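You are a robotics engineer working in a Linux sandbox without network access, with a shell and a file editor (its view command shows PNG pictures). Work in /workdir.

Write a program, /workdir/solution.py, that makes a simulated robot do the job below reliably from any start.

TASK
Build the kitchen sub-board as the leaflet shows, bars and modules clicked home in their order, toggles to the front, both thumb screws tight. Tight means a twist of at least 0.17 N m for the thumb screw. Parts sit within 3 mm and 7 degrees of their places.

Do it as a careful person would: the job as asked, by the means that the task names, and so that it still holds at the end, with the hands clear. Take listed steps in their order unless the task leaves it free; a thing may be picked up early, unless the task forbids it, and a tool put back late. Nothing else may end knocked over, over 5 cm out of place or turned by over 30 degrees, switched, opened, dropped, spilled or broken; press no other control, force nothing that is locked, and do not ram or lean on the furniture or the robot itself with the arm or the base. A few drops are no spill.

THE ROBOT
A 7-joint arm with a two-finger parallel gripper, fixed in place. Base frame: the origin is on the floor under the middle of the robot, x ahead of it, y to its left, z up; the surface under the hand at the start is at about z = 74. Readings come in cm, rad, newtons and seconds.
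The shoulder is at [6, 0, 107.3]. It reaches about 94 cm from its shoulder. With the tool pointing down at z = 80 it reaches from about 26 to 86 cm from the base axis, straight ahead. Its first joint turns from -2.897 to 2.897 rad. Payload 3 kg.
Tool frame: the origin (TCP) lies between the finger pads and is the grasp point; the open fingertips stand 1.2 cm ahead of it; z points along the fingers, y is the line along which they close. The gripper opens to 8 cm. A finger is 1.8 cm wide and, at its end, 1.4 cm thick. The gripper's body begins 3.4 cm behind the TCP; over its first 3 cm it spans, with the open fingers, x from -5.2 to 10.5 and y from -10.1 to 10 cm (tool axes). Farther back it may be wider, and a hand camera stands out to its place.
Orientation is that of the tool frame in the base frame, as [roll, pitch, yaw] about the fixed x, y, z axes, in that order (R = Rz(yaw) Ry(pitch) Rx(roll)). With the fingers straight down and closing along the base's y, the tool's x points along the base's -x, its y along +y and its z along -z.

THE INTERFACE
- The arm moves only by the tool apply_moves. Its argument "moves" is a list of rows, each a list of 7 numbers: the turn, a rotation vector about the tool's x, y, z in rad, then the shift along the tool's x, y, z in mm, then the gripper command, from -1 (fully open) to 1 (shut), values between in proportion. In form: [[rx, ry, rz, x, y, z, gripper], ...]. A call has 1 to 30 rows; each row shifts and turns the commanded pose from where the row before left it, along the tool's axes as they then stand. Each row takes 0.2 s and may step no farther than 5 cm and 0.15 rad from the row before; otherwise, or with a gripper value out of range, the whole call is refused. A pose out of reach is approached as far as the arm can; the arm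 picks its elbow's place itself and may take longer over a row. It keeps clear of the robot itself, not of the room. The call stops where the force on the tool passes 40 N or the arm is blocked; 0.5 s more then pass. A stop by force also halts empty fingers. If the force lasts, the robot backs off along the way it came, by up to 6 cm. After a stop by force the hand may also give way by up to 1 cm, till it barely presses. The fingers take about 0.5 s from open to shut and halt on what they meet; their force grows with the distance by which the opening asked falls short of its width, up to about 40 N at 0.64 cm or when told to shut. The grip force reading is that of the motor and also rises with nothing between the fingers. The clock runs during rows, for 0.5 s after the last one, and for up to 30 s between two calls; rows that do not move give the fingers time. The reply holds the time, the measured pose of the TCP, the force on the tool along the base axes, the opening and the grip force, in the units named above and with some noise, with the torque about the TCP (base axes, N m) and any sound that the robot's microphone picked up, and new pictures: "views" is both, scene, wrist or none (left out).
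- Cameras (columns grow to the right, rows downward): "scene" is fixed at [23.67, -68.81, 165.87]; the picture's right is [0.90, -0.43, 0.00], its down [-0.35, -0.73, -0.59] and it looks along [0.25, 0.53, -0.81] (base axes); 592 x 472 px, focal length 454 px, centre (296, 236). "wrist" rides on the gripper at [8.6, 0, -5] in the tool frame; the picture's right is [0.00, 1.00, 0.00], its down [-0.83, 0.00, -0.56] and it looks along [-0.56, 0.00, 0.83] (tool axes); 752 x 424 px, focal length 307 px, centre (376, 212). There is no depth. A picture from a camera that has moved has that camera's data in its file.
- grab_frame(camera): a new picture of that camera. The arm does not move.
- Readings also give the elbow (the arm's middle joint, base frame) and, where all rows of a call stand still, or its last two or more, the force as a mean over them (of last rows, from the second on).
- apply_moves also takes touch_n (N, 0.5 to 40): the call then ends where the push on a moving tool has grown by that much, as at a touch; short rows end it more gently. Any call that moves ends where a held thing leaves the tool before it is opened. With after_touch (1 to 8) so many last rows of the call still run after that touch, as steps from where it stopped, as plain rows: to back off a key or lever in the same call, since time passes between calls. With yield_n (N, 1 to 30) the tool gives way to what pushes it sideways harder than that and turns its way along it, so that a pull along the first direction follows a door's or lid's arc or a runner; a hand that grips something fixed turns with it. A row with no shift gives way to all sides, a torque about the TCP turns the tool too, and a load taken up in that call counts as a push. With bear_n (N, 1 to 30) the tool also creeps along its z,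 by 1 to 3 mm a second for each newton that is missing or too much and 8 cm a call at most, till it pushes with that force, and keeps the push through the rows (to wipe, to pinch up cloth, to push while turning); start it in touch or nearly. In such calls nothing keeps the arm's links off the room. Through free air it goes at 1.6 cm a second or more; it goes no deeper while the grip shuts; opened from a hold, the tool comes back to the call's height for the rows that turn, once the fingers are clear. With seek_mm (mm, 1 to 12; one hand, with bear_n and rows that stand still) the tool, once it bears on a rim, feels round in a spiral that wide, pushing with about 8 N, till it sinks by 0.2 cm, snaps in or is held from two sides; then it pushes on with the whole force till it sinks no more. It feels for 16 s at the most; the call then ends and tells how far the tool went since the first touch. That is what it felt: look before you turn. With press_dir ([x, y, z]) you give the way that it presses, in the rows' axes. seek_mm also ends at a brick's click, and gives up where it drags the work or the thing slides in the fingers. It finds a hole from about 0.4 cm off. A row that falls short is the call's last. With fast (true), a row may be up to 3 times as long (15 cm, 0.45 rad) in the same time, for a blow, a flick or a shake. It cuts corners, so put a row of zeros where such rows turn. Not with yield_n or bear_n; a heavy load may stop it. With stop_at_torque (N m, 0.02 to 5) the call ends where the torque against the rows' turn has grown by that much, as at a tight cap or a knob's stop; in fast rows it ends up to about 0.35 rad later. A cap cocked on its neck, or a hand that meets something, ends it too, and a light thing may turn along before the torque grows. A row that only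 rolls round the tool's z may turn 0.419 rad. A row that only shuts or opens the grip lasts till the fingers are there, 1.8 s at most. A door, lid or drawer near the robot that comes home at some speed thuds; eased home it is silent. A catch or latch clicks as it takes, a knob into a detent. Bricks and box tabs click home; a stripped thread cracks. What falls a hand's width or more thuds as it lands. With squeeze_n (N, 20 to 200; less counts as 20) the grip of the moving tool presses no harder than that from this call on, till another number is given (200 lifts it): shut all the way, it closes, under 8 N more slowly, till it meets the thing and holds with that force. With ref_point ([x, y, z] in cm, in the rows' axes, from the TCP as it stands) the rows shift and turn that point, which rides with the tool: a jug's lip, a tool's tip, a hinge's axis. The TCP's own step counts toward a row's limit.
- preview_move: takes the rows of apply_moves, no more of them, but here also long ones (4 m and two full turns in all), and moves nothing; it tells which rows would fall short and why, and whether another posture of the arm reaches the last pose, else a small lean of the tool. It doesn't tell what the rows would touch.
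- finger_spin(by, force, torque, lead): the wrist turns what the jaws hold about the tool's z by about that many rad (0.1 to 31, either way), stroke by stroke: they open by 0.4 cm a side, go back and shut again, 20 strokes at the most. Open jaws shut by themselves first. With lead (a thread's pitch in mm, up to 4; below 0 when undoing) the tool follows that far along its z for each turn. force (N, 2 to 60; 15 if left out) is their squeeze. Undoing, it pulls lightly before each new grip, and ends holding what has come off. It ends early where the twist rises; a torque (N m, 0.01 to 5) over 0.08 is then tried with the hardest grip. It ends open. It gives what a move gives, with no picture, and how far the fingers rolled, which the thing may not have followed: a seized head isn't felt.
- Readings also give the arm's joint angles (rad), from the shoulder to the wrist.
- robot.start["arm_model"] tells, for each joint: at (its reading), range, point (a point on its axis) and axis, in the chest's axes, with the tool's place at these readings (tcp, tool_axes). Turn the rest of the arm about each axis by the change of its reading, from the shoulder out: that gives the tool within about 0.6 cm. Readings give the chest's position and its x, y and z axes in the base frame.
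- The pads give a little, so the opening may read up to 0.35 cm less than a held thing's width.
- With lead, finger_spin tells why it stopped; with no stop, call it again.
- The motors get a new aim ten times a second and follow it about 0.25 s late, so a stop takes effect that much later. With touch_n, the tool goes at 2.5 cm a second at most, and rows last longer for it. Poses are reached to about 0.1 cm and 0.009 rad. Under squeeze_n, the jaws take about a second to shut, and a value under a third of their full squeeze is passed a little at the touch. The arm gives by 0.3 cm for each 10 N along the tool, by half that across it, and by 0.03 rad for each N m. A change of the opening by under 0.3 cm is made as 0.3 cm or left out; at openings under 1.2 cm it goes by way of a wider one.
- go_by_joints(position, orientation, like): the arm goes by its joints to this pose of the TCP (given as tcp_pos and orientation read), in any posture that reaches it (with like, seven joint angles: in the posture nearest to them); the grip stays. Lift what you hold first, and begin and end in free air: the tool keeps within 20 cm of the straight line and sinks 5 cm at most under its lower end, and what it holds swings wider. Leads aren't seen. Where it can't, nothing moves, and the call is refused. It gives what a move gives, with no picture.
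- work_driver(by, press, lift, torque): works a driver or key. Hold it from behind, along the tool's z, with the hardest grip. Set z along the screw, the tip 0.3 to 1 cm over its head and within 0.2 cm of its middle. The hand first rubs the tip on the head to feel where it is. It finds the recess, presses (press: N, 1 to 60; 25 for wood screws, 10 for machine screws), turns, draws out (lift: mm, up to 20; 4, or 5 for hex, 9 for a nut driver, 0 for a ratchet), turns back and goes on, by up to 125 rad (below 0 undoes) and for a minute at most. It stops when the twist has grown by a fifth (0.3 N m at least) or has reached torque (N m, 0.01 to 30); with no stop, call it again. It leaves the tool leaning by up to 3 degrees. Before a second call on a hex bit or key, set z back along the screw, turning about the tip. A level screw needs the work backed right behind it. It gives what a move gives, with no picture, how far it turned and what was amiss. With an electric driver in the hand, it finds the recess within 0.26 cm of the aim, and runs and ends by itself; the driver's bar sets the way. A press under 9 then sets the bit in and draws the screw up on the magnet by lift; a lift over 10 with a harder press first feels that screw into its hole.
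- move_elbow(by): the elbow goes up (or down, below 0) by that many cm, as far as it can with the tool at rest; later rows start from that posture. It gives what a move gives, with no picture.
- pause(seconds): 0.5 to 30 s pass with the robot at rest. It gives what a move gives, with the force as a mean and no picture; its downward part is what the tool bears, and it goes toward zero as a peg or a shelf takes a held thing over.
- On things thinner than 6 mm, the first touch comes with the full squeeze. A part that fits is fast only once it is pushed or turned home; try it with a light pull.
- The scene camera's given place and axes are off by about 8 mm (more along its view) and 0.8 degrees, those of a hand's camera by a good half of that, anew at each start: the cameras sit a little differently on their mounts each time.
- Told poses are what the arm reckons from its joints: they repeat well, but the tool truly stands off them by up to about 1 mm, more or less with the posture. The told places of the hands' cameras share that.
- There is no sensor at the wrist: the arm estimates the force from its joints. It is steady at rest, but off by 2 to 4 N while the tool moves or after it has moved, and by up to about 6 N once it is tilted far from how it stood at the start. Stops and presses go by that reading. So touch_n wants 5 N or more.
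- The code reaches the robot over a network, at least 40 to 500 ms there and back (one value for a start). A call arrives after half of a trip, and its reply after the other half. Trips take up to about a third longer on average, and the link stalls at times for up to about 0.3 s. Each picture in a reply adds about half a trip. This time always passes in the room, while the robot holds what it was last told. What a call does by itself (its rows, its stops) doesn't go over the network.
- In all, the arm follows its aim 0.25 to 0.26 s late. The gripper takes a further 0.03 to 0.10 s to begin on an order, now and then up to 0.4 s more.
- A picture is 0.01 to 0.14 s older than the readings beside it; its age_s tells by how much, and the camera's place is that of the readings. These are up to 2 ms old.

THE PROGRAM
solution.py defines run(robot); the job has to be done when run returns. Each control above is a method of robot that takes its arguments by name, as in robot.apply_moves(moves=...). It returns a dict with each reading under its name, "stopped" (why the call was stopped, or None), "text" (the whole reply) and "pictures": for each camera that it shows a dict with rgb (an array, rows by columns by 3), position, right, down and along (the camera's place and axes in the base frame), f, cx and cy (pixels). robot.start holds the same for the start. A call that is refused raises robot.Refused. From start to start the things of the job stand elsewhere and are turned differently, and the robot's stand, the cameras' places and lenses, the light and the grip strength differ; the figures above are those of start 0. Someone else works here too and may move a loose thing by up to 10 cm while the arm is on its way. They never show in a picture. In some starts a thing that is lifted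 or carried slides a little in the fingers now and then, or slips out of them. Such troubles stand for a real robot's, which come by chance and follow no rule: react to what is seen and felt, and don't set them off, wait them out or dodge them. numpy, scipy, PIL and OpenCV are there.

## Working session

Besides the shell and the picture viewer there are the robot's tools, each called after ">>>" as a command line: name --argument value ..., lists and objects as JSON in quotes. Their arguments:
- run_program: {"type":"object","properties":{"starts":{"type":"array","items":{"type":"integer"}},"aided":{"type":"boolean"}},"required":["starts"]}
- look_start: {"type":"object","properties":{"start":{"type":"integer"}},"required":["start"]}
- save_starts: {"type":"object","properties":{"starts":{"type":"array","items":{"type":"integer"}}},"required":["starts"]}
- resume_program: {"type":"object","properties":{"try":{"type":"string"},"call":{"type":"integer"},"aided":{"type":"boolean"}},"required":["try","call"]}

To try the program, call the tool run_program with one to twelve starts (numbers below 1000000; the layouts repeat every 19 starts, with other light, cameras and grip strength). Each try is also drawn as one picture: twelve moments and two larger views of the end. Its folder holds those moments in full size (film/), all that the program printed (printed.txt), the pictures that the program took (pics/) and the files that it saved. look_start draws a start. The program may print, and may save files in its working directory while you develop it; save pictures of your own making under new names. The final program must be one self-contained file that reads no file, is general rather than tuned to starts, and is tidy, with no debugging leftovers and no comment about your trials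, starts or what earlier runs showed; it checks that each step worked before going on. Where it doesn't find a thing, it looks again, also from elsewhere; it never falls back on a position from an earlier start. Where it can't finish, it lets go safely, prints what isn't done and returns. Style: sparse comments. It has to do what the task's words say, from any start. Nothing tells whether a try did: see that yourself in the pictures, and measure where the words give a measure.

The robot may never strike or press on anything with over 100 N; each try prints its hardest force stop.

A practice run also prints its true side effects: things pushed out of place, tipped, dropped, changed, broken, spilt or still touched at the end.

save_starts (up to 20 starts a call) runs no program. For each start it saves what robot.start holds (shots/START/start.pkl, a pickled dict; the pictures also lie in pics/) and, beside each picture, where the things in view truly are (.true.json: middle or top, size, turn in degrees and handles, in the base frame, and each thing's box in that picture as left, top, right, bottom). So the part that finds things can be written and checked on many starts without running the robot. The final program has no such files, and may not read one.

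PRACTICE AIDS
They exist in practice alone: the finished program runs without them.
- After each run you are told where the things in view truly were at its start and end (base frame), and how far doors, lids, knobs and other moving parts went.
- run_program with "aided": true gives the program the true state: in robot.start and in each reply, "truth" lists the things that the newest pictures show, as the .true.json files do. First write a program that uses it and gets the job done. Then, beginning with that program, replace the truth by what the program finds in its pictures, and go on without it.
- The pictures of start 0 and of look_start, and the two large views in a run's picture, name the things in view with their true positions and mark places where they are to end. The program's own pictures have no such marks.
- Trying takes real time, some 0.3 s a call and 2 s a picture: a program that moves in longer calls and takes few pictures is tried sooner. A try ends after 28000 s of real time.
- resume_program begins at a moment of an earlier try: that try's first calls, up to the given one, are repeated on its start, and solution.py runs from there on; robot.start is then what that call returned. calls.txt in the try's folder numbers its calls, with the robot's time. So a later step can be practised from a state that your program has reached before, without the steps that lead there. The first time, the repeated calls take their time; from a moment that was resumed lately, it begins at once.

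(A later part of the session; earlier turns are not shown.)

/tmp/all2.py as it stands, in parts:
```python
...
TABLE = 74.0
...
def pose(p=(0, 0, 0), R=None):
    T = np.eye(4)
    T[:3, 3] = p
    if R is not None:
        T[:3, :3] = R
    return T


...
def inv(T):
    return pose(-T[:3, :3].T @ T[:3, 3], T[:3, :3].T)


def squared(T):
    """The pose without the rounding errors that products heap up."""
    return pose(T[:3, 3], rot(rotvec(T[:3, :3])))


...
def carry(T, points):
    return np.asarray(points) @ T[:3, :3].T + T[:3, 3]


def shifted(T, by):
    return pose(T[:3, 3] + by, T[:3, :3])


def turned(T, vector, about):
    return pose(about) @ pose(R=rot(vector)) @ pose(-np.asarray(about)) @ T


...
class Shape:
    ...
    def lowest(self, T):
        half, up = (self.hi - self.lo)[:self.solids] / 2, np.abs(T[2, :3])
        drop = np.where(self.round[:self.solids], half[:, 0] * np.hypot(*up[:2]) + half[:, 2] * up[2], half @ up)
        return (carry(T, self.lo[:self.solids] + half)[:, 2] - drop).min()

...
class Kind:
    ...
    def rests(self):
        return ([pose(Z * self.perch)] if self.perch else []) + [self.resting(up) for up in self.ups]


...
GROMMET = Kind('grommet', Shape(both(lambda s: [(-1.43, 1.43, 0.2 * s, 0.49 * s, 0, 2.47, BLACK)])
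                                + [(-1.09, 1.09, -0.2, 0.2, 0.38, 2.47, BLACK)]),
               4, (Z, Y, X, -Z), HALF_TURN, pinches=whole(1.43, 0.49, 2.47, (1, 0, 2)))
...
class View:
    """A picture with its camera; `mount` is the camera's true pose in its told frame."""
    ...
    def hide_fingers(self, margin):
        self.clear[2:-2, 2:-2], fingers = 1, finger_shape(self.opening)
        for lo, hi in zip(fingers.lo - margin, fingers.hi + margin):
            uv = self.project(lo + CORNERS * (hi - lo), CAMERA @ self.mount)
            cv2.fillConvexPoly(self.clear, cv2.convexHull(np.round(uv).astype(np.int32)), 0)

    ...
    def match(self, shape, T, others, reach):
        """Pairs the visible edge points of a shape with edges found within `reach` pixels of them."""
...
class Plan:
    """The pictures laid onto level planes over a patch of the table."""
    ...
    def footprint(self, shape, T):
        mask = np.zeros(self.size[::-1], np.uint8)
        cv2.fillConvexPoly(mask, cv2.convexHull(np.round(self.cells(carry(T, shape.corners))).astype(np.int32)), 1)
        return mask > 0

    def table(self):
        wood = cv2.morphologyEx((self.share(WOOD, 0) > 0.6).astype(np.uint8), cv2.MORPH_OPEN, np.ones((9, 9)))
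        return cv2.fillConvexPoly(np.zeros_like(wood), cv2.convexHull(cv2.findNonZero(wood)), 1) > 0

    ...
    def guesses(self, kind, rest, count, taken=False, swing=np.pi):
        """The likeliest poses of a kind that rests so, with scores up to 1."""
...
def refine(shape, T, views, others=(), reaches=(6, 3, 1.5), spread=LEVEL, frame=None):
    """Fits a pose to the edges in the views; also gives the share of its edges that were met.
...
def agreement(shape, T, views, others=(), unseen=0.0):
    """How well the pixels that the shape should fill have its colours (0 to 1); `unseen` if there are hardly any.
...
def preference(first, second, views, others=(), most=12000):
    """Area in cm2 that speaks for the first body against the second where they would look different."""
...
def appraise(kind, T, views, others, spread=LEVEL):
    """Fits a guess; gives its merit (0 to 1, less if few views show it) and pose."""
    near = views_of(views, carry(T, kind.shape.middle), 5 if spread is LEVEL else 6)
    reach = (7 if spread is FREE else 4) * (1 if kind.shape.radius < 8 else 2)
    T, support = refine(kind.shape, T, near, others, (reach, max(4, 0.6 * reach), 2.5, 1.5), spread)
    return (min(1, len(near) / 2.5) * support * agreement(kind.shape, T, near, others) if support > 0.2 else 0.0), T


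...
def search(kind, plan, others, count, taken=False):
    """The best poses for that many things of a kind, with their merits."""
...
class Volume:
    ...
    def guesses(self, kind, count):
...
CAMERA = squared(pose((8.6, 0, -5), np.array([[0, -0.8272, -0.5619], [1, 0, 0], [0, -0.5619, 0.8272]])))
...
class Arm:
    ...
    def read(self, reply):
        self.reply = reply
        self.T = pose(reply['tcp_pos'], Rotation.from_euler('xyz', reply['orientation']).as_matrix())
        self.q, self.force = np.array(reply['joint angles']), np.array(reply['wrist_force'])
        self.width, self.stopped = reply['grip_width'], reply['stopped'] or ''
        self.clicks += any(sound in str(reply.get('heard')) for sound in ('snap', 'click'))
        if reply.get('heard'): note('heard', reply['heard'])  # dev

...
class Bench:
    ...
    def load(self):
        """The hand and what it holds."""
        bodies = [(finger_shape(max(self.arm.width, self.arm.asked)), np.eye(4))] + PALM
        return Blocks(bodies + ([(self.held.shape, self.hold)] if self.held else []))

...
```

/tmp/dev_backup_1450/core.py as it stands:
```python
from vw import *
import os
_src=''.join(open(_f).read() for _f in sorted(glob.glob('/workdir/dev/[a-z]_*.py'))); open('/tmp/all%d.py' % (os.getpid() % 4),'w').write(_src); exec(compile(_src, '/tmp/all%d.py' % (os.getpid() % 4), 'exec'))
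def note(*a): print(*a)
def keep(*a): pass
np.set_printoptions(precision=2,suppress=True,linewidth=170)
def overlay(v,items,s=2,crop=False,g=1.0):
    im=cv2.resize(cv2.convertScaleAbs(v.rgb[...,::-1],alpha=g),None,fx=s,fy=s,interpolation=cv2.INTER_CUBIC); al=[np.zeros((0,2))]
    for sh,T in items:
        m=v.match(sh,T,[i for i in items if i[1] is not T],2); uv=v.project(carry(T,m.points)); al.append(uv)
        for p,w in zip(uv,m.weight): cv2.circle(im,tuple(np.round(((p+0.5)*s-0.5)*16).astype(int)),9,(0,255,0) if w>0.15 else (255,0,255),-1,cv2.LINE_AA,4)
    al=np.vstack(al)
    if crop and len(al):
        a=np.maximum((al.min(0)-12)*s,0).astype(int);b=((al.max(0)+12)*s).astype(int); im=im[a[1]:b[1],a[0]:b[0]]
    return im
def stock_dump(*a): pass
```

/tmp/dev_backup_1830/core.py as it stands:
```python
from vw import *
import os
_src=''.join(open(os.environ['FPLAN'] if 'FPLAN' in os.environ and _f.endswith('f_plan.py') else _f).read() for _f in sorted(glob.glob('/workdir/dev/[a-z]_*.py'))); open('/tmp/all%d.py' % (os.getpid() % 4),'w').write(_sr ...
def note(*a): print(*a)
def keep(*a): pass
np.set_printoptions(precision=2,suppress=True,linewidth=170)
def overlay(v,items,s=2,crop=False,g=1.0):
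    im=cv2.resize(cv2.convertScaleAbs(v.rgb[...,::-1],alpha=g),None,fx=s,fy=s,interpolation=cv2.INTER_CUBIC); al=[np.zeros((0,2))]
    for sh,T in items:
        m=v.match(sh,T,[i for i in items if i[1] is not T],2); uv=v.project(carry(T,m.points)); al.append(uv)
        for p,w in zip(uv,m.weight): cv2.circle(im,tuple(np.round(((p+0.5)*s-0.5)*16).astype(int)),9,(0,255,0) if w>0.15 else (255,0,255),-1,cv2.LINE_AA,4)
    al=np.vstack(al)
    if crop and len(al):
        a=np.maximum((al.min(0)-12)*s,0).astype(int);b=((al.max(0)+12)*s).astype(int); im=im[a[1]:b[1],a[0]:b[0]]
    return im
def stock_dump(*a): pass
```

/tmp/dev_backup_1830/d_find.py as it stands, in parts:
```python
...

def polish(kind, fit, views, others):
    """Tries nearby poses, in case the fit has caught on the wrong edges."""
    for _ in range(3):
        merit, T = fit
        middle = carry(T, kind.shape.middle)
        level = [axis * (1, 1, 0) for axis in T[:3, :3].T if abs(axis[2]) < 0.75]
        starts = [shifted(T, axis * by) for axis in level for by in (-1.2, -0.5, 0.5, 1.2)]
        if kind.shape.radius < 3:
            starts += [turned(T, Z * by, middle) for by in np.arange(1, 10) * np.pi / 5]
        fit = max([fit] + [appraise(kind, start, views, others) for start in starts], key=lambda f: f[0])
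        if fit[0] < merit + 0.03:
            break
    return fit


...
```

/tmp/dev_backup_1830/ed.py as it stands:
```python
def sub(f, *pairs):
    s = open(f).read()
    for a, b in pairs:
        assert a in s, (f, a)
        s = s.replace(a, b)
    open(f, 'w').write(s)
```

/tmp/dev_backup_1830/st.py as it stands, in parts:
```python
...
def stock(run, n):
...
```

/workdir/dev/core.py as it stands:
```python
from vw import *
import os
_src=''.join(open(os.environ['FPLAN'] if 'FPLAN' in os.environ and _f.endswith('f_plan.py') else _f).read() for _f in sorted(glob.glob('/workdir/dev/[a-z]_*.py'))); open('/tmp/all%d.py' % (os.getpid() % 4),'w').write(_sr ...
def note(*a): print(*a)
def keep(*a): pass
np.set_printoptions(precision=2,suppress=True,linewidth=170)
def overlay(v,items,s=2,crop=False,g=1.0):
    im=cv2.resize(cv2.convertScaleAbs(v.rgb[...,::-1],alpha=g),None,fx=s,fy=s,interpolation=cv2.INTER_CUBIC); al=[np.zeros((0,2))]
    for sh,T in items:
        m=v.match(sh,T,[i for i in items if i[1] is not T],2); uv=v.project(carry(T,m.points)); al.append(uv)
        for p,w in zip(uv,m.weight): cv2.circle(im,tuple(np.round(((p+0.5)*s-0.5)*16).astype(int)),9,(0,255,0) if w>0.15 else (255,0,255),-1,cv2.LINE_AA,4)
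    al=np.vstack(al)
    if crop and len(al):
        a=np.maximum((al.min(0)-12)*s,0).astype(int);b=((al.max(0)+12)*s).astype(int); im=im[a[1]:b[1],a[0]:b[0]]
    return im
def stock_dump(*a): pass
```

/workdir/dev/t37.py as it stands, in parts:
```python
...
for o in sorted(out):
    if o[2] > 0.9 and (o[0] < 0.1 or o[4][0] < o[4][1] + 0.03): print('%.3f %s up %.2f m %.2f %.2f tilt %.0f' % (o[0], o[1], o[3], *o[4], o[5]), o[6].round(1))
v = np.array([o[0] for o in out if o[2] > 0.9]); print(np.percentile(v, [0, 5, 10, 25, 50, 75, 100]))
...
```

```bash
cd /workdir/dev; cat > /tmp/ins.py <<'E'
import glob, re, collections, numpy as np
A = collections.defaultdict(list)
for f in sorted(glob.glob('/workdir/runs/0[2-4]*/log.txt')):
    for l in open(f):
        m = re.match(r'\d+\s+inspect (.*?) (\d\.\d\d) \[(.*)\]', l)
        if m: A[m.group(1)].append((float(m.group(2)), np.abs([float(x) for x in m.group(3).split()]).max()))
for k, v in A.items():
    v = np.array(v); print(k, len(v), np.percentile(v[:, 0], [0, 2, 10, 50]).round(2), np.percentile(v[:, 1], [50, 98, 100]).round(1))
E
python /tmp/ins.py; cat st.py | head -30; ls ../runs/042_start73/*.pkl | tail -12 | xargs -n1 basename | tr '\n' ' '
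```

```text
grommet 144 [0.38 0.45 0.51 0.66] [0.6 1.3 1.5]
neutral bar 36 [0.21 0.24 0.28 0.38] [0.9 1.6 1.9]
earth bar 36 [0.3  0.34 0.38 0.48] [1.1 2.1 2.3]
main switch 36 [0.44 0.47 0.52 0.6 ] [0.5 0.9 1.2]
safety switch 36 [0.39 0.42 0.46 0.54] [0.6 1.2 1.5]
surge carrier 36 [0.15 0.18 0.22 0.3 ] [0.4 0.7 0.7]
surge cartridge 36 [0.39 0.4  0.44 0.55] [0.9 1.5 1.6]
32 A breaker 36 [0.31 0.34 0.38 0.49] [0.5 1.  1.3]
20 A breaker 72 [0.32 0.35 0.41 0.54] [0.4 0.8 1.1]
16 A breaker 72 [0.37 0.42 0.47 0.61] [0.5 0.8 0.9]
10 A breaker 36 [0.46 0.5  0.53 0.65] [0.5 0.9 1. ]
blank module 36 [0.49 0.55 0.58 0.66] [0.4 0.6 0.7]
from ds import *
def stock(run, n):
    d = pickle.load(open(glob.glob('/workdir/runs/%s/stock%04d.pkl' % (run.replace(':', '_start'), n))[0], 'rb'))
    vs = []
    for x in d['views']:
        v = View(dict(rgb=x['rgb'], right=X, down=Y, along=Z, position=0 * X, f=x['f'], cx=376, cy=212), d['mount'], x['tool']); v.opening = x['opening']; v.hide_fingers(0.15); vs.append(v)
    things = []
    for n_, T, m, f in d['things']:
        t = Thing(KIND[n_], T, m); t.fitted = f; things.append(t)
    return d, vs, things
if __name__ == '__main__':
    d, vs, things = stock(sys.argv[1], int(sys.argv[2])); half = float(sys.argv[3]) if len(sys.argv) > 3 else 14
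    p = np.array(eval(sys.argv[4])) if len(sys.argv) > 4 else d['point']
    print(d['point'], len(vs))
    sheet([crop(v, p, half, 440) for v in views_of(vs, p, 6)], 3)
v0371_grasp.pkl v0377_hand.pkl v0380_hand.pkl v0395_after.pkl v0419_grasp.pkl v0465_grasp.pkl v0498_grasp.pkl v0571_grasp.pkl v0598_grasp.pkl v0603_hand.pkl v0606_hand.pkl v0616_after.pkl 
```

```bash
cd /workdir/dev; export OMP_NUM_THREADS=1 OPENBLAS_NUM_THREADS=1; python sv.py 042_start73 0153_,0603_,0606_,0616_ 200 1.6 raw
```

```text
(no output)
```

View /workdir/v/t.png

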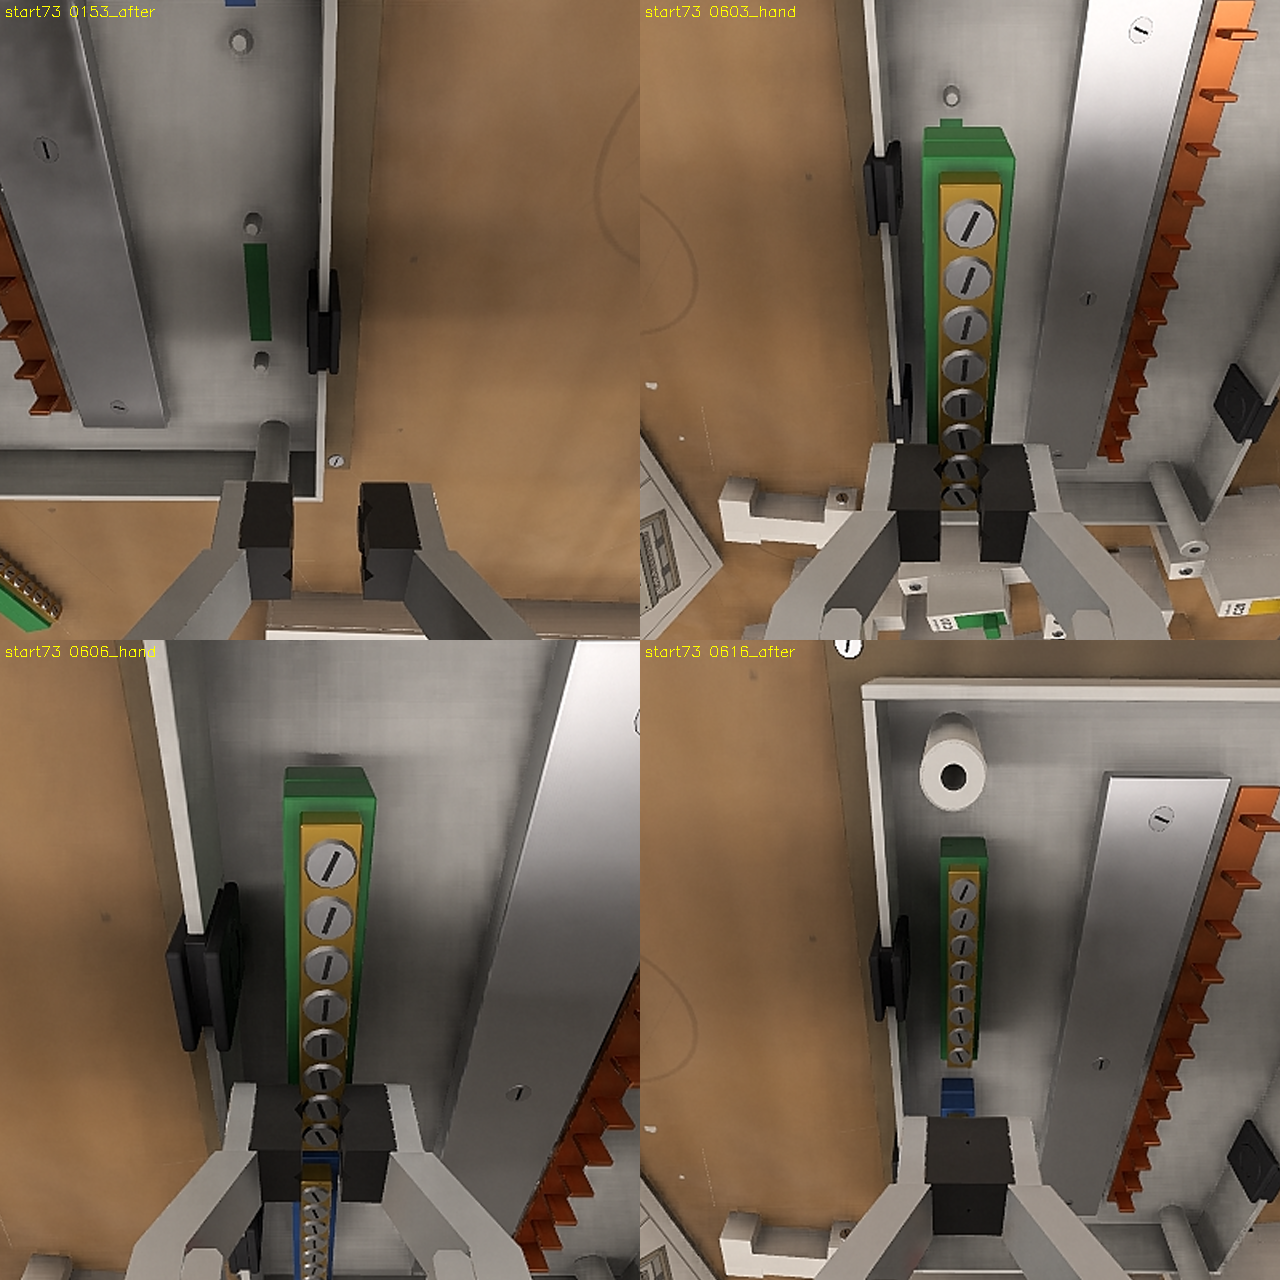

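```bash
cd /workdir/dev; export OMP_NUM_THREADS=1 OPENBLAS_NUM_THREADS=1; python sv.py 042_start73 0091_,0120_,0126_,0138_,0143_,0153_ 90 2.5; python - <<'E'
import json,glob
for f in glob.glob('/workdir/shots/16/*.true.json')+glob.glob('/workdir/shots/16/pics/*scene*.true.json'):
    d=json.load(open(f))
    for t in (d if isinstance(d,list) else d.get('things',d)):
        if 'grommet' in str(t): print(str(t)[:230])
E
```

```text
{'name': 'cable grommet', 'centre': [39.5, 23.3, 75.2], 'size': [2.9, 1.0, 2.5], 'yaw': -107.0, 'tilt': 0, 'foot_top_z': [74.0, 76.5], 'box': [223, 291, 238, 311]}
{'name': 'cable grommet', 'centre': [64.6, 43.2, 75.2], 'size': [2.9, 1.0, 2.5], 'yaw': -2.0, 'tilt': 0, 'foot_top_z': [74.0, 76.5], 'box': [376, 254, 392, 269]}
{'name': 'cable grommet', 'centre': [58.0, 21.0, 75.2], 'size': [2.9, 1.0, 2.5], 'yaw': 42.0, 'tilt': 0, 'foot_top_z': [74.0, 76.5], 'box': [316, 323, 333, 341]}
{'name': 'cable grommet', 'centre': [62.6, 4.2, 75.2], 'size': [2.9, 1.0, 2.5], 'yaw': 41.0, 'tilt': 0, 'foot_top_z': [74.0, 76.5], 'box': [315, 410, 336, 431]}
```

View /workdir/v/t.png

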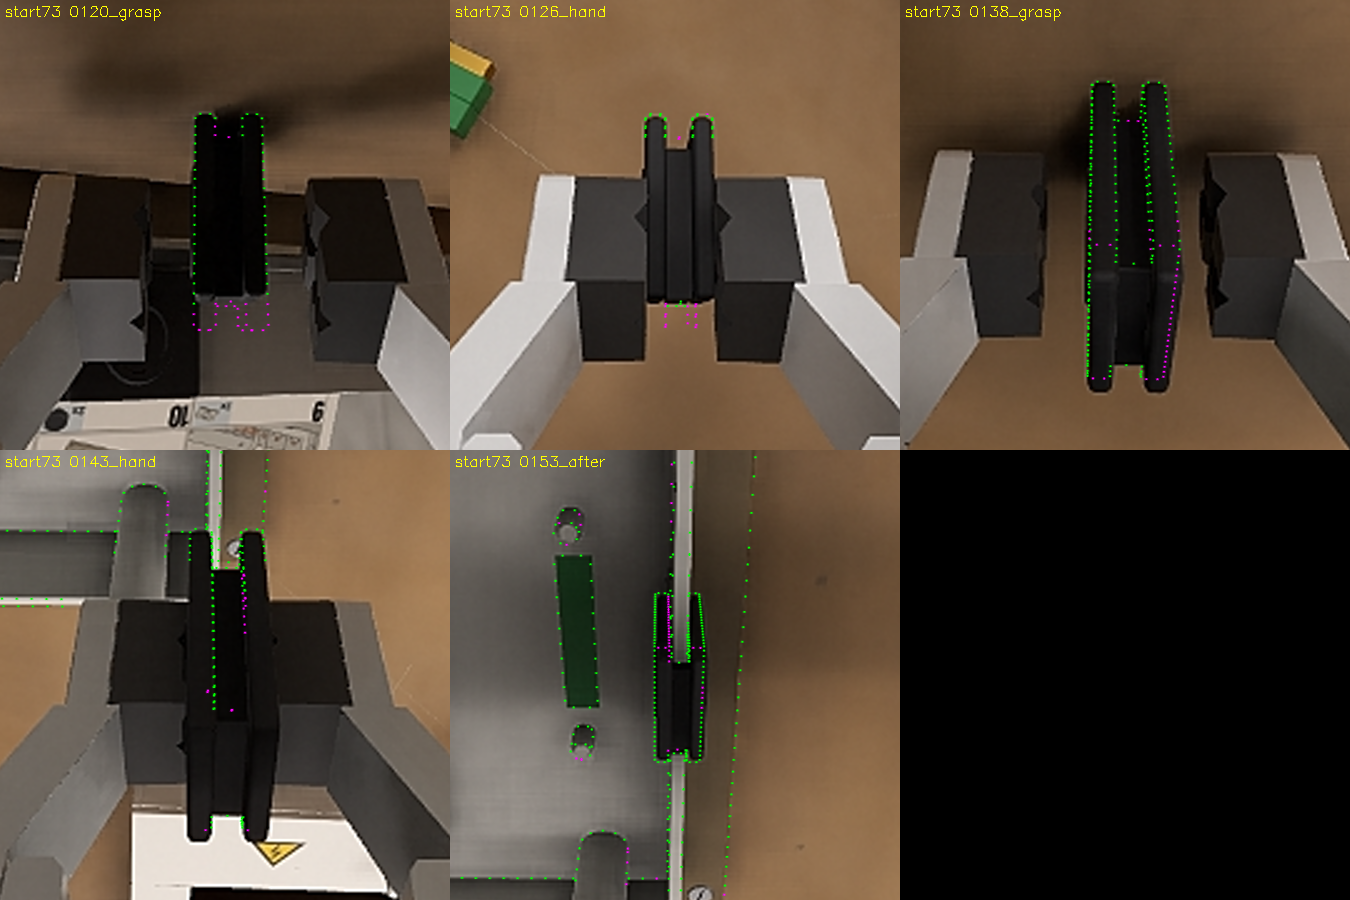

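```bash
cd /workdir/dev; ls ../runs/042_start73/pics | grep -E '^(11[0-9]|12[0-9])_'; cat ../runs/042_start73/pics/117_wrist.json | head -c 600; echo; sed -n 1,200p d_free.py; du -sh ../runs; df -h /workdir | tail -1
```

```text
113_wrist.json
113_wrist.png
116_wrist.json
116_wrist.png
120_wrist.json
120_wrist.png
125_wrist.json
125_wrist.png
129_wrist.json
129_wrist.png



# ---------------------------------------------------------------- finding what has fallen anyhow

def sphere(count):
    k = np.arange(count) + 0.5
    z = 1 - 2 * k / count
    return np.c_[np.sqrt(1 - z * z) * np.cos(2.39996 * k), np.sqrt(1 - z * z) * np.sin(2.39996 * k), z]


BEARINGS = sphere(80)[:40].astype(np.float32)
PALE = (WOOD, WHITE, METAL)


def novelty(view, scene):
    """For each pixel: the depth and colour that the known things give it, and of the edges that they do not explain
    the nearest one's distance, its strength and the normal of its plane through the camera."""
    rows, columns = view.clear.shape
    pixels = np.mgrid[:rows:2, :columns:2][::-1].reshape(2, -1).T + 0.5
    depth, colour, owner = (k.reshape(rows // 2, -1).repeat(2, 0).repeat(2, 1) for k in view.cast(scene, pixels))
    depth = ndimage.maximum_filter(np.minimum(depth, 300), 3).astype(np.float32)
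    known = view.clear < 1
    for k, (shape, T) in enumerate(scene):
        points = carry(T, shape.edges(carry(inv(T), view.camera[:3, 3]))[0])
        uv = view.project(points)
        u, v = np.round(uv[sample(depth, uv, -1) > np.abs(carry(inv(view.camera), points)[:, 2]) - 0.2]).astype(int).T
        known[np.clip(v, 0, rows - 1), np.clip(u, 0, columns - 1)] = True
        known |= (owner == k) & (shape is LEAFLET.shape)
    light = cv2.blur(view.image.mean(2), (9, 9)) + 0.1
    slopes = np.array([cv2.Sobel(view.image, -1, *d) for d in ((1, 0), (0, 1))]) / 4.6 / light[..., None]
    slope = np.take_along_axis(slopes, (slopes ** 2).sum(0).argmax(2)[None, ..., None], 3)[..., 0]
    edges = cv2.Canny(*(1000 * slope).astype(np.int16), 35, 55, L2gradient=True) > 0
    edges &= ~ndimage.binary_dilation(known, np.ones((5, 5)))
    distance, (v, u) = ndimage.distance_transform_edt(~edges, return_indices=True)
    gu, gv = slope[:, v, u]
    normal = np.dstack([gu, gv, -(gu * (u - view.centre[0]) + gv * (v - view.centre[1])) / view.f])
    normal /= np.linalg.norm(normal, axis=2, keepdims=True) + 1e-9
    return depth, colour, distance, np.minimum(np.hypot(gu, gv) / 0.1, 1), normal @ view.camera[:3, :3].T


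class Volume:
    """The evidence for a shape at the points of a grid. There is a channel for edges along each bearing,
    one for each of the shape's colours and a last one for any of them."""

    def __init__(self, shape, views, scene, point, half):
        self.shape, self.cell = shape, float(np.clip(shape.radius / 16, 0.25, 0.7))
        self.colours = [c for c in np.unique(shape.colour) if c < OTHER]
        self.margin = int(shape.radius / self.cell) + 2
        self.corner = np.array([point[0] - half, point[1] - half, TABLE])
        size = (int(2 * half / self.cell),) * 2 + (int(17 / self.cell),)
        points = np.float32(self.corner) + self.cell * np.indices(size, np.float32).reshape(3, -1).T
        seen, shares = np.zeros(len(points), np.float32), np.zeros((len(self.colours), len(points)), np.float32)
        strengths, normals = [], []
        for view in views:
            depth, colour, distance, strength, normal = novelty(view, scene)
            local = carry(inv(view.camera).astype(np.float32), points)
            uv, ahead = view.pixels(local), local[:, 2]
            ids = np.flatnonzero((sample(view.clear, uv) > 0.99) & (ahead > 4) & (sample(depth, uv) > ahead - 0.2))
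            u, v = np.round(uv[ids]).astype(int).T
            seen[ids] += 1
            for share, c in zip(shares, self.colours):
                new = (c in PALE) | ~ndimage.binary_dilation(colour == c, iterations=2)
                share[ids] += (view.odds[c] * new)[v, u] / 255
            strengths.append(np.zeros(len(points), np.float16)), normals.append(np.zeros((len(points), 3), np.float16))
            strengths[-1][ids] = strength[v, u] * (distance[v, u] < 0.5 + 0.55 * self.cell * view.f / ahead[ids])
            normals[-1][ids] = normal[v, u]
        seen = np.maximum(seen, 3)
        ids = np.flatnonzero((np.array(strengths) > 0).sum(0) > 1)
        strengths, normals = ([k[ids].astype(np.float32) for k in maps] for maps in (strengths, normals))
        channels = np.zeros((len(BEARINGS) + len(shares) + 1, len(points)), np.uint8)
        for channel, bearing in zip(channels, BEARINGS):
            edges = sum(s * np.exp(-(n @ bearing / 0.25) ** 2) for s, n in zip(strengths, normals))
            channel[ids] = 255 * np.clip((edges - 1) / (0.7 * seen[ids] - 1), 0, 1)
        channels[len(BEARINGS):-1] = 255 * np.minimum(shares / seen / 0.7, 1)
        channels[-1] = 255 * np.minimum(shares.sum(0) / seen, 1) ** 3
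        channels = channels.reshape((-1,) + size)
        self.places = self.likely_places(channels)
        for channel in channels[:-1]:
            channel[:] = ndimage.maximum_filter(channel, 3 if shape.radius < 2.5 else 4)
        self.channels = np.pad(channels, [(0, 0)] + [(self.margin, self.margin)] * 3)

    def likely_places(self, channels):
        """The grid points around which there is most to explain."""
        clues = [channels[:len(BEARINGS)].max(0)]
        clues += [channels[len(BEARINGS) + k] for k, c in enumerate(self.colours) if c not in PALE]
        mass, blur = 0, 0.28 * self.shape.radius / self.cell
        for clue in clues:
            blurred = ndimage.gaussian_filter((clue[::2, ::2, ::2] / 255) ** 2, blur, mode='constant')
            mass = mass + blurred / (blurred.max() + 1e-9)
        mass = mass ** 1.3 / (ndimage.maximum_filter(mass, self.margin) + 1e-9)
        return 2 * np.array(np.unravel_index(np.argsort(-mass, axis=None)[:6000], mass.shape)).T

    def probes(self, up):
        """Points of the shape that show from above when that side is up: on edges, with directions, then in colours."""
        shape, pick = self.shape, np.random.default_rng(0)
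        sides = np.array([(0.5, 0, 0.87), (-0.5, 0, 0.87), (0, 0.5, 0.87), (0, -0.5, 0.87)]) @ upright(up)
        points, along = shape.edges(shape.middle + 99 * up)
        shows = sum(shape.cast(eye, points - eye)[0] > 0.999 for eye in shape.middle + 60 * sides)
        edges = np.resize(pick.permutation(np.flatnonzero(shows >= min(2, shows.max()))), 44)
        inner = pick.uniform(shape.low, shape.high, (1500, 3))
        eye = shape.middle + 99 * up
        depth, colour = shape.cast(eye, inner - eye)
        spots, channels = [points[edges]], []
        for k, c in enumerate(self.colours):
            if c not in PALE and (colour == c).sum() > 5:
                ids = np.resize(np.flatnonzero(colour == c), 6)
                spots.append(eye + depth[ids, None] * (inner[ids] - eye)), channels.extend([len(BEARINGS) + k] * 6)
        spots.append(np.resize(inner[shape.colour_at(inner) >= 0], (28 - len(channels), 3)))
        return np.vstack(spots) - shape.middle, along[edges], channels + [len(self.channels) - 1] * (28 - len(channels))

    def guesses(self, kind, count):
        shape, strides = self.shape, np.array(self.channels.strides)
        step = float(np.clip(1.25 / shape.radius, 0.1, 0.35))
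        ups = np.vstack([sphere(int(4 * np.pi / step ** 2)), np.eye(3), -np.eye(3)])
        values, found = self.channels.ravel(), []
        for up in ups[ups[:, 2] > {COVER: 0.8, BLOCK: 0.99}.get(kind, -2)]:
            points, along, channels = self.probes(up)
            height = shape.middle @ up - shape.lowest(pose(R=upright(up)))
            places = self.places[self.places[:, 2] * self.cell > height - 0.6]
            index = (places + self.margin) @ strides[1:]
            for turn in np.arange(0, 2 * np.pi, step) if len(places) else ():
                R = rot(Z * turn) @ upright(up)
                offsets = np.round(points @ R.T / self.cell).astype(int) @ strides[1:]
                offsets += strides[0] * np.r_[np.abs(along @ R.T @ BEARINGS.T).argmax(1), channels]
                some = np.argsort(values[offsets[::4, None] + index].sum(0, np.uint16), kind='stable')[-300:]
                scores = values[offsets[:, None] + index[some]].mean(0)
                middle = self.corner + self.cell * places[some[scores.argmax()]]
                found.append((scores.max(), pose(middle - R @ shape.middle, R)))
        chosen = []
        for _, T in sorted(found, key=lambda f: -f[0])[:1500]:
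            if len(chosen) < count and not any(near(kind, T, S, 0.25 * shape.radius, 1.6 * step) for S in chosen):
                chosen.append(T)
        return chosen


def near(kind, T, other, distance, angle):
    return (np.linalg.norm(carry(T - other, kind.shape.middle)) < distance
            and min(angle_between(T @ S, other) for S in kind.same) < angle)


def search_anyhow(kind, views, others, point, half=20, starts=()):
    """The best pose for a thing that may lie on or lean against others, with its merit."""
    def fit(T):
        merit, T = appraise(kind, T, views, others, FREE)
        if merit > 0.1:
            merit *= (sunk(kind.shape, T, others) < 0.1) * min(1, exposure((kind.shape, T), views, others) / 0.25)
        return merit, T

    guesses = Volume(kind.shape, views, others, point, half).guesses(kind, 40)
    fits = sorted(map(fit, guesses + list(starts)), key=lambda f: -f[0])
    for _, T in fits[:3]:
        middle = carry(T, kind.shape.middle)
        fits += [fit(T)] + [fit(shifted(T, axis * by)) for axis in T[:3, :3].T for by in (-0.7, 0.7)]
        fits += [fit(turned(T, axis * np.pi, middle)) for axis in T[:3, :3].T]
    fits.sort(key=lambda f: -f[0])
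    note('anyhow', kind.name, np.array([f[0] for f in fits[:1] + [f for f in fits if not near(kind, f[1], fits[0][1], 0.3, 0.15)][:3]]), [k for k, T in enumerate(guesses) if near(kind, T, fits[0][1], 1.2, 0.4)])  # dev
    merit, T = max(fits, key=lambda f: f[0] * (1 + 0.2 * any(near(kind, f[1], S, 0.4, 0.2) for S in starts)),
                   default=(0.0, None))
    if kind is SCREW and merit > 0:
        # Its head fits either way up; the stem tells which is right.
        other = fit(turned(T, np.pi * T[:3, 0], carry(T, (0, 0, 2.1))))[1]
        T = other if preference((kind.shape, other), (kind.shape, T), views, others) > 0 else T
    return merit, T


def exposure(body, views, others):
    """The share of a body that the other things leave in view."""
    shown = total = 0
    for view in views:
        uv = pixels_of(view, [body], 300)[0]
        total += (view.cast([body], uv)[2] == 0).sum()
        shown += (view.cast([body] + list(others), uv)[2] == 0).sum()
    return shown / max(total, 1)


def sunk(shape, T, others):
    """The share of a shape that would be inside the table or other things."""
    points = np.random.default_rng(0).uniform(shape.low, shape.high, (600, 3))
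    points = carry(T, points[shape.colour_at(points) >= 0])
    inside = points[:, 2] < TABLE - 0.15
    for other, S in others:
        if np.linalg.norm(carry(S, other.middle) - points[0]) < other.radius + 2 * shape.radius:
            inside |= other.colour_at(carry(inv(S), points)) > WOOD
    return inside.mean()
17G	../runs
/dev/vda        252G   19G   63G  23% /cat: ../runs/042_start73/pics/117_wrist.json: No such file or directory
```

```bash
cd /workdir/dev; cat > t38.py <<'E'
from sv import *
import json
from PIL import Image
def pair(f):
    d = pickle.load(open(f, 'rb')); n = int(f.split('/v')[-1][:4]); folder = os.path.dirname(f)
    pics = sorted((int(os.path.basename(p).split('_')[0]), p) for p in glob.glob(folder + '/pics/*_wrist.png'))
    before = [p for k, p in pics if k < n]
    if not before or not any(k == n for k, _ in pics): return None
    c = json.load(open(before[-1][:-4] + '.json'))
    c = c.get('camera', c)
    tool = squared(pose(c['position'], np.array([c['right'], c['down'], c['along']], float).T)) @ inv(CAMERA)
    c2 = json.load(open([p for k, p in pics if k == n][0][:-4] + '.json'))
    tool2 = squared(pose(c2['position'], np.array([c2['right'], c2['down'], c2['along']], float).T)) @ inv(CAMERA)
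    tool = tool @ inv(tool2) @ d['tool']
    return dict(name=f[14:-10], T=d['items'][0][1], mount=d['mount'], f=d['f'], err=np.linalg.norm((tool2 - d['tool'])[:3, 3]),
                views=[(np.array(Image.open(before[-1]))[..., :3], tool, 8.0), (d['rgb'], d['tool'], d['opening'])])
def views_from(p):
    out = []
    for rgb, tool, opening in p['views']:
        v = View(dict(rgb=rgb, right=X, down=Y, along=Z, position=0 * X, f=p['f'], cx=376, cy=212), p['mount'], tool); v.opening = opening; v.hide_fingers(0.15); out.append(v)
    return out
if __name__ == '__main__':
    data = []
    for o in pickle.load(open('/tmp/gv.pkl', 'rb')):
        if o[2] > 0.9 and int(o[1][:3]) >= 22:
            p = pair('/workdir/runs/' + o[1] + '.pkl')
            if p and abs(p['T'][2, 1]) < 0.05: p['vote'] = o[0]; data.append(p)
    pickle.dump(data, open('/tmp/gpairs.pkl', 'wb')); print(len(data), np.percentile([p['err'] for p in data], [50, 90, 100]))
E
export OMP_NUM_THREADS=1 OPENBLAS_NUM_THREADS=1; cat ../runs/042_start73/pics/116_wrist.json | head -c 500; python t38.py
```

```text
{"position": [55.97, -1.24, 90.77], "right": [-0.6445, 0.7646, -0.0003], "down": [0.6316, 0.5325, 0.5634], "along": [0.4309, 0.3629, -0.8262], "f": 307.0, "cx": 376.0, "cy": 212.0, "age_s": 0.032}59 [27.05 41.95 64.89]
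```

```bash
cd /workdir/dev; python - <<'E'
import re
s = open('t38.py').read()
a = s.index("    before = ["); b = s.index("    return dict(name")
s = s[:a] + '''    def tool_of(p):
        c = json.load(open(p[:-4] + '.json'))
        return squared(pose(c['position'], np.array([c['right'], c['down'], c['along']], float).T)) @ inv(CAMERA)
    pics = [p for k, p in pics if n - 60 < k < n + 60]
    if not pics: return None
    errs = [np.abs(tool_of(p) - d['tool']).max() for p in pics]
    k = next((k for k in np.argsort(errs)[:3] if errs[k] < 0.1 and np.abs(np.array(Image.open(pics[k]))[..., :3].astype(int) - d['rgb']).mean() < 3), None)
    if not k: return None
    tool2 = tool_of(pics[k]); tool = tool_of(pics[k - 1]) @ inv(tool2) @ d['tool']; before = pics[:k]
''' + s[b:]
open('t38.py', 'w').write(s)
E
export OMP_NUM_THREADS=1 OPENBLAS_NUM_THREADS=1; python t38.py; for d in ../runs/02[5-9]*; do ls $d/pics | wc -l; done | tr '\n' ' '
```

```text
264 [0.08 0.11 0.13]
450 1008 794 1006 320 424 368 312 332 308 306 392 312 294 310 448 410 496 306 394 374 364 306 370 
```

```bash
cd /workdir/dev; cat > t39.py <<'E'
from t38 import *
data = pickle.load(open('/tmp/gpairs.pkl', 'rb')); shape = GROMMET.shape
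part, parts = int(sys.argv[1]), int(sys.argv[2]); out = []
for p in data[part::parts]:
    views, T = views_from(p), p['T']; fits = []
    for k in range(4):
        S = turned(T, k * np.pi / 2 * T[:3, 1], carry(T, shape.middle)); S = shifted(S, Z * (shape.lowest(T) - shape.lowest(S)))
        S, s = refine(shape, S, views, (), (6, 3, 2, 1.5), (1, 1, 1e-5, 1e-6, 1e-6, 0.3)); fits.append((s * agreement(shape, S, views), S))
    votes = np.array([[preference((shape, S), (shape, fits[0][1]), [v]) for v in views] for _, S in fits[1:]])
    out.append((p['name'], T[2, 2], shape.lowest(T) - TABLE, p['vote'], np.array([m for m, _ in fits]), votes))
pickle.dump(out, open('/tmp/g4_%d.pkl' % part, 'wb'))
E
export OMP_NUM_THREADS=1 OPENBLAS_NUM_THREADS=1; time (python t39.py 0 2 & python t39.py 1 2; wait); cat > /tmp/g4.py <<'E'
import pickle, numpy as np
np.set_printoptions(precision=2, suppress=True, linewidth=200)
o = pickle.load(open('/tmp/g4_0.pkl','rb')) + pickle.load(open('/tmp/g4_1.pkl','rb'))
o = [x for x in o if abs(x[2]) < 0.3]
good = [x for x in o if x[1] > 0.9 and x[3] > -0.12 and x[4][0] > 0.3 and '73/v0138' not in x[0]]
print(len(good))
V = np.array([x[5] for x in good]); M = np.array([x[4] for x in good])
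for k in range(3): print(k + 1, 'v1', np.percentile(V[:, k, 0], [0, 50, 98, 100]), 'v2', np.percentile(V[:, k, 1], [0, 50, 98, 100]), 'sum', np.percentile(V[:, k].sum(1), [0, 50, 98, 100]), 'dm', np.percentile(M[:, k + 1] - M[:, 0], [0, 50, 98, 100]))
for x in sorted(o, key=lambda x: -x[5].sum(1).max())[:42]: print(x[0], '%.0f' % x[1], x[4], x[5].sum(1), x[5][x[5].sum(1).argmax()])
E
python /tmp/g4.py
```

```text
213
1 v1 [-0.18  0.03  0.13  0.26] v2 [-0.48 -0.19  0.07  0.31] sum [-0.56 -0.16  0.09  0.57] dm [-0.29 -0.1   0.    0.19]
2 v1 [-0.16 -0.05  0.02  0.18] v2 [-0.43 -0.27 -0.04  0.06] sum [-0.52 -0.32 -0.07  0.07] dm [-0.1  -0.04  0.    0.05]
3 v1 [-0.28  0.01  0.14  0.17] v2 [-0.64 -0.18  0.07  0.2 ] sum [-0.92 -0.17  0.07  0.26] dm [-0.24 -0.1  -0.    0.12]
033_start71/v0604 1 [0.49 0.47 0.49 0.49] [0.04 0.73 0.39] [0.22 0.51]
033_start74/v0299 1 [0.58 0.49 0.62 0.52] [-0.13  0.68  0.38] [0.22 0.46]
033_start71/v0399 1 [0.61 0.51 0.64 0.54] [-0.02  0.67  0.34] [0.15 0.52]
033_start71/v0496 1 [0.6  0.53 0.61 0.55] [-0.06  0.67  0.38] [0.19 0.48]
033_start71/v0463 1 [0.64 0.55 0.65 0.59] [-0.11  0.61  0.35] [0.16 0.45]
033_start71/v0253 1 [0.5  0.44 0.54 0.43] [ 0.35  0.58 -0.09] [0.13 0.45]
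025_start32/v0329 1 [0.6  0.47 0.62 0.5 ] [-0.17  0.57  0.22] [0.11 0.47]
033_start73/v0211 1 [0.48 0.67 0.53 0.6 ] [ 0.57 -0.02  0.26] [0.26 0.31]
033_start72/v0207 1 [0.61 0.55 0.64 0.56] [-0.01  0.56  0.36] [0.18 0.39]
025_start32/v0243 1 [0.63 0.49 0.66 0.51] [-0.46  0.55  0.08] [0.13 0.41]
033_start72/v0252 1 [0.62 0.52 0.65 0.52] [-0.16  0.54  0.13] [0.09 0.45]
026_start36/v0200 1 [0.58 0.47 0.58 0.41] [ 0.26  0.54 -0.31] [0.15 0.39]
033_start71/v0570 1 [0.64 0.55 0.67 0.58] [-0.04  0.54  0.25] [0.12 0.42]
033_start73/v0397 1 [0.65 0.55 0.72 0.55] [ 0.19  0.51 -0.18] [0.11 0.39]
042_start9/v0257 1 [0.61 0.5  0.64 0.52] [-0.18  0.49  0.28] [0.15 0.34]
042_start9/v0311 1 [0.58 0.51 0.59 0.53] [-0.19  0.48  0.26] [0.12 0.37]
033_start73/v0456 1 [0.67 0.54 0.71 0.56] [-0.27  0.44  0.05] [0.1  0.34]
025_start31/v0380 1 [0.63 0.56 0.65 0.53] [ 0.15  0.43 -0.25] [0.13 0.31]
025_start31/v0220 1 [0. 0. 0. 0.] [-0.4   0.43 -0.05] [0.1  0.33]
042_start9/v0189 1 [0.64 0.53 0.66 0.57] [-0.14  0.42  0.25] [0.11 0.31]
033_start73/v0317 1 [0.67 0.56 0.7  0.57] [-0.18  0.42  0.2 ] [0.12 0.3 ]
033_start73/v0572 -0 [0.42 0.51 0.37 0.51] [ 0.38 -0.54  0.39] [0.17 0.22]
033_start71/v0661 1 [0.57 0.51 0.6  0.55] [0.07 0.36 0.32] [0.18 0.18]
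033_start73/v0192 -0 [0.7  0.66 0.63 0.68] [ 0.33 -0.07  0.35] [0.15 0.21]
042_start9/v0047 1 [0.58 0.59 0.56 0.55] [ 0.29 -0.31  0.05] [0.09 0.2 ]
042_start73/v0138 1 [0.57 0.66 0.53 0.61] [ 0.28 -0.34 -0.16] [0.17 0.11]
031_start64/v0080 1 [0.71 0.57 0.65 0.6 ] [-0.21 -0.52  0.18] [0.03 0.15]
025_start30/v0142 1 [0.13 0.15 0.11 0.13] [ 0.18 -0.19  0.16] [0.06 0.12]
025_start32/v0140 1 [0.66 0.63 0.63 0.64] [ 0.16 -0.19 -0.11] [0.13 0.03]
027_start42/v0079 1 [0.55 0.54 0.55 0.55] [-0.01 -0.32  0.15] [0.02 0.13]
042_start71/v0102 1 [0.66 0.6  0.59 0.62] [-0.01 -0.33  0.14] [0.06 0.08]
027_start44/v0047 1 [0.68 0.66 0.65 0.64] [ 0.13 -0.48 -0.08] [0.11 0.02]
032_start70/v0046 1 [0.61 0.57 0.57 0.55] [ 0.1  -0.46 -0.23] [-0.03  0.13]
042_start9/v0128 1 [0.6  0.52 0.56 0.48] [ 0.09 -0.33 -0.19] [ 0.15 -0.06]
025_start32/v0046 1 [0.59 0.58 0.61 0.59] [ 0.09 -0.45 -0.12] [-0.06  0.15]
033_start71/v0072 1 [0.65 0.6  0.63 0.58] [-0.08 -0.34  0.07] [ 0.12 -0.04]
027_start40/v0104 1 [0.58 0.58 0.57 0.58] [0.04 0.07 0.07] [0.01 0.06]
030_start61/v0048 1 [0.57 0.51 0.59 0.51] [-0.17 -0.39  0.06] [ 0.17 -0.1 ]
033_start71/v0046 1 [0.64 0.62 0.64 0.62] [-0.1  -0.32  0.06] [ 0.09 -0.04]
042_start71/v0046 1 [0.61 0.54 0.6  0.54] [-0.14 -0.38  0.06] [ 0.14 -0.08]
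028_start45/v0069 1 [0.45 0.41 0.43 0.42] [ 0.05 -0.29 -0.11] [0.04 0.02]
027_start43/v0115 1 [0.68 0.58 0.65 0.6 ] [-0.41 -0.2   0.05] [0.03 0.02]
real	0m52.012s
user	1m38.519s
sys	0m2.597s
```

```bash
cd /workdir/dev; cat > /tmp/tip.py <<'E'
import glob, re, collections, numpy as np
num = lambda s: [float(x) for x in re.findall(r'-?\d+\.?\d*', s)]
A = collections.defaultdict(list); D = collections.defaultdict(list)
for f in sorted(glob.glob('/workdir/runs/0[2-4]*/log.txt')):
    kind = None
    for l in open(f):
        m = re.match(r'\d+ == (.*?) (final|aside|rough)', l)
        if m: kind = m.group(1)
        if re.match(r'\d+\s+tip', l): A[kind, num(l)[1]].append(num(l)[4])
        if re.match(r'\d+\s+press', l) and kind == 'grommet': A['gpress', 0].append(num(l)[3])
        if re.match(r'\d+\s+down', l) and kind == 'grommet': D[kind].append(num(l)[3])
for k, v in A.items(): print(k, len(v), np.round(sorted(v), 1) if len(v) < 30 else np.percentile(v, [0, 2, 10, 50, 90, 98, 100]).round(1))
print(np.round(sorted(D['grommet']), 1))
E
python /tmp/tip.py
cat > t40.py <<'E'
from st import *
from t38 import *
run = sys.argv[1]; folder = '/workdir/runs/' + run.replace(':', '_start')
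d, _, things = stock(run, int(sys.argv[2])); views = []
for p in sorted(glob.glob(folder + '/pics/*_wrist.png'), key=lambda p: int(os.path.basename(p).split('_')[0]))[1:20]:
    c = json.load(open(p[:-4] + '.json')); tool = squared(pose(c['position'], np.array([c['right'], c['down'], c['along']], float).T)) @ inv(CAMERA)
    v = View(dict(rgb=np.array(Image.open(p))[..., :3], right=X, down=Y, along=Z, position=0 * X, f=c['f'], cx=376, cy=212), d['mount'], tool); v.opening = 8; v.hide_fingers(0.15); views.append(v)
case = things[0]; plan = Plan(views, case.T @ pose((-5, 3, 0)), (70, 36), 0.2); others = [t.body for t in things if t.kind is not GROMMET]
off = ~ndimage.binary_dilation(plan.table(), iterations=8)
for shape, T in others: off = off | plan.footprint(shape, T)
for k, rest in enumerate(GROMMET.rests()):
    for s, T in plan.guesses(GROMMET, rest, 12, off):
        m, T = appraise(GROMMET, T, views, others)
        if m > 0.25: print(k, '%.2f %.2f' % (s, m), carry(T, GROMMET.shape.middle))
print([(round(m, 2), carry(T, GROMMET.shape.middle).round(1)) for m, T in search(GROMMET, plan, others, 4, off)])
E
export OMP_NUM_THREADS=1 OPENBLAS_NUM_THREADS=1; python t40.py 042:73 179
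```

```text
('gpress', 0) 203 [-5.9 -1.2 -0.8 -0.2  0.6  4.1  7.2]
('neutral bar', 27.0) 45 [0.1 0.2 0.2 0.4 0.8 0.9 1. ]
('earth bar', 27.0) 44 [0.1 0.1 0.2 0.5 0.8 0.9 1. ]
('grommet', 15.0) 15 [-0.4  0.3  0.4  0.6  0.8  3.9  4.   4.   4.1  4.3  4.3  4.4  4.4  4.4
  4.6]
('cover', 15.0) 2 [0.6 0.6]
[-3.2 -3.1 -2.9 -2.8 -2.1 -2.  -1.6 -1.5 -1.5 -1.5 -1.4 -1.4 -1.3 -1.3
 -1.3 -1.2 -1.2 -1.2 -1.2 -1.1 -1.1 -1.  -1.  -1.  -1.  -1.  -1.  -0.9
 -0.9 -0.9 -0.8 -0.8 -0.8 -0.8 -0.7 -0.7 -0.7 -0.6 -0.6 -0.6 -0.6 -0.4
 -0.4 -0.4 -0.4 -0.4 -0.3 -0.3 -0.3 -0.2 -0.1 -0.1 -0.   0.   0.   0.2
  0.2  0.2  0.3  0.3  0.3  0.3  0.3  0.3  0.3  0.3  0.4  0.5  0.5  0.5
  0.6  0.7  0.8  0.9  0.9  0.9  0.9  1.   1.   1.1  1.1  1.2  1.2  1.5
  1.7  1.8  2.1  2.2  2.6  3.   4.8]
0 0.89 0.72 [57.93 21.11 75.26]
0 0.88 0.82 [62.55  4.32 75.26]
0 0.86 0.71 [64.67 43.32 75.26]
0 0.86 0.26 [39.4  23.51 75.27]
1 0.88 0.32 [58.5  20.57 74.52]
2 0.80 0.42 [57.49 21.2  75.46]
2 0.79 0.52 [39.5  23.52 75.47]
2 0.78 0.51 [62.71  4.41 75.45]
2 0.78 0.49 [64.46 43.29 75.46]
3 0.89 0.68 [57.93 21.12 75.26]
3 0.88 0.74 [62.55  4.32 75.26]
3 0.87 0.67 [64.67 43.32 75.26]
3 0.87 0.28 [39.28 23.52 75.27]
[(0.82, array([62.6,  4.3, 75.3])), (0.72, array([57.9, 21.1, 75.3])), (0.71, array([64.7, 43.3, 75.3])), (0.52, array([39.5, 23.5, 75.5]))]
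```

```bash
cd /workdir/dev; cat ed.py; cat core.py; python - <<'E'
from ed import sub
sub('d_find.py', ('''def polish(kind, fit, views, others):''', '''def rolled(shape, T, quarters):
    """The pose after quarter turns about the shape's own y, on the same level."""
    S = T @ turned(np.eye(4), Y * quarters * np.pi / 2, shape.middle)
    return shifted(S, Z * (shape.lowest(T) - shape.lowest(S)))


def polish(kind, fit, views, others):'''),
('''            starts += [turned(T, Z * by, middle) for by in np.arange(1, 10) * np.pi / 5]
''', '''            starts += [turned(T, Z * by, middle) for by in np.arange(1, 10) * np.pi / 5]
        if kind is GROMMET:
            starts += [rolled(kind.shape, T, quarters) for quarters in (1, 2, 3)]
'''))
E
export OMP_NUM_THREADS=1 OPENBLAS_NUM_THREADS=1; python t40.py 042:73 179 | tail -1
```

```text
def sub(f, *pairs):
    s = open(f).read()
    for a, b in pairs:
        assert a in s, (f, a)
        s = s.replace(a, b)
    open(f, 'w').write(s)
from vw import *
import os
_src=''.join(open(os.environ['FPLAN'] if 'FPLAN' in os.environ and _f.endswith('f_plan.py') else _f).read() for _f in sorted(glob.glob('/workdir/dev/[a-z]_*.py'))); open('/tmp/all%d.py' % (os.getpid() % 4),'w').write(_src); exec(compile(_src, '/tmp/all%d.py' % (os.getpid() % 4), 'exec'))
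def note(*a): print(*a)
def keep(*a): pass
np.set_printoptions(precision=2,suppress=True,linewidth=170)
def overlay(v,items,s=2,crop=False,g=1.0):
    im=cv2.resize(cv2.convertScaleAbs(v.rgb[...,::-1],alpha=g),None,fx=s,fy=s,interpolation=cv2.INTER_CUBIC); al=[np.zeros((0,2))]
    for sh,T in items:
        m=v.match(sh,T,[i for i in items if i[1] is not T],2); uv=v.project(carry(T,m.points)); al.append(uv)
        for p,w in zip(uv,m.weight): cv2.circle(im,tuple(np.round(((p+0.5)*s-0.5)*16).astype(int)),9,(0,255,0) if w>0.15 else (255,0,255),-1,cv2.LINE_AA,4)
    al=np.vstack(al)
    if crop and len(al):
        a=np.maximum((al.min(0)-12)*s,0).astype(int);b=((al.max(0)+12)*s).astype(int); im=im[a[1]:b[1],a[0]:b[0]]
    return im
def stock_dump(*a): pass
[(0.82, array([62.6,  4.3, 75.3])), (0.72, array([57.9, 21.1, 75.3])), (0.71, array([64.7, 43.3, 75.3])), (0.72, array([39.5, 23.4, 75.3]))]
```

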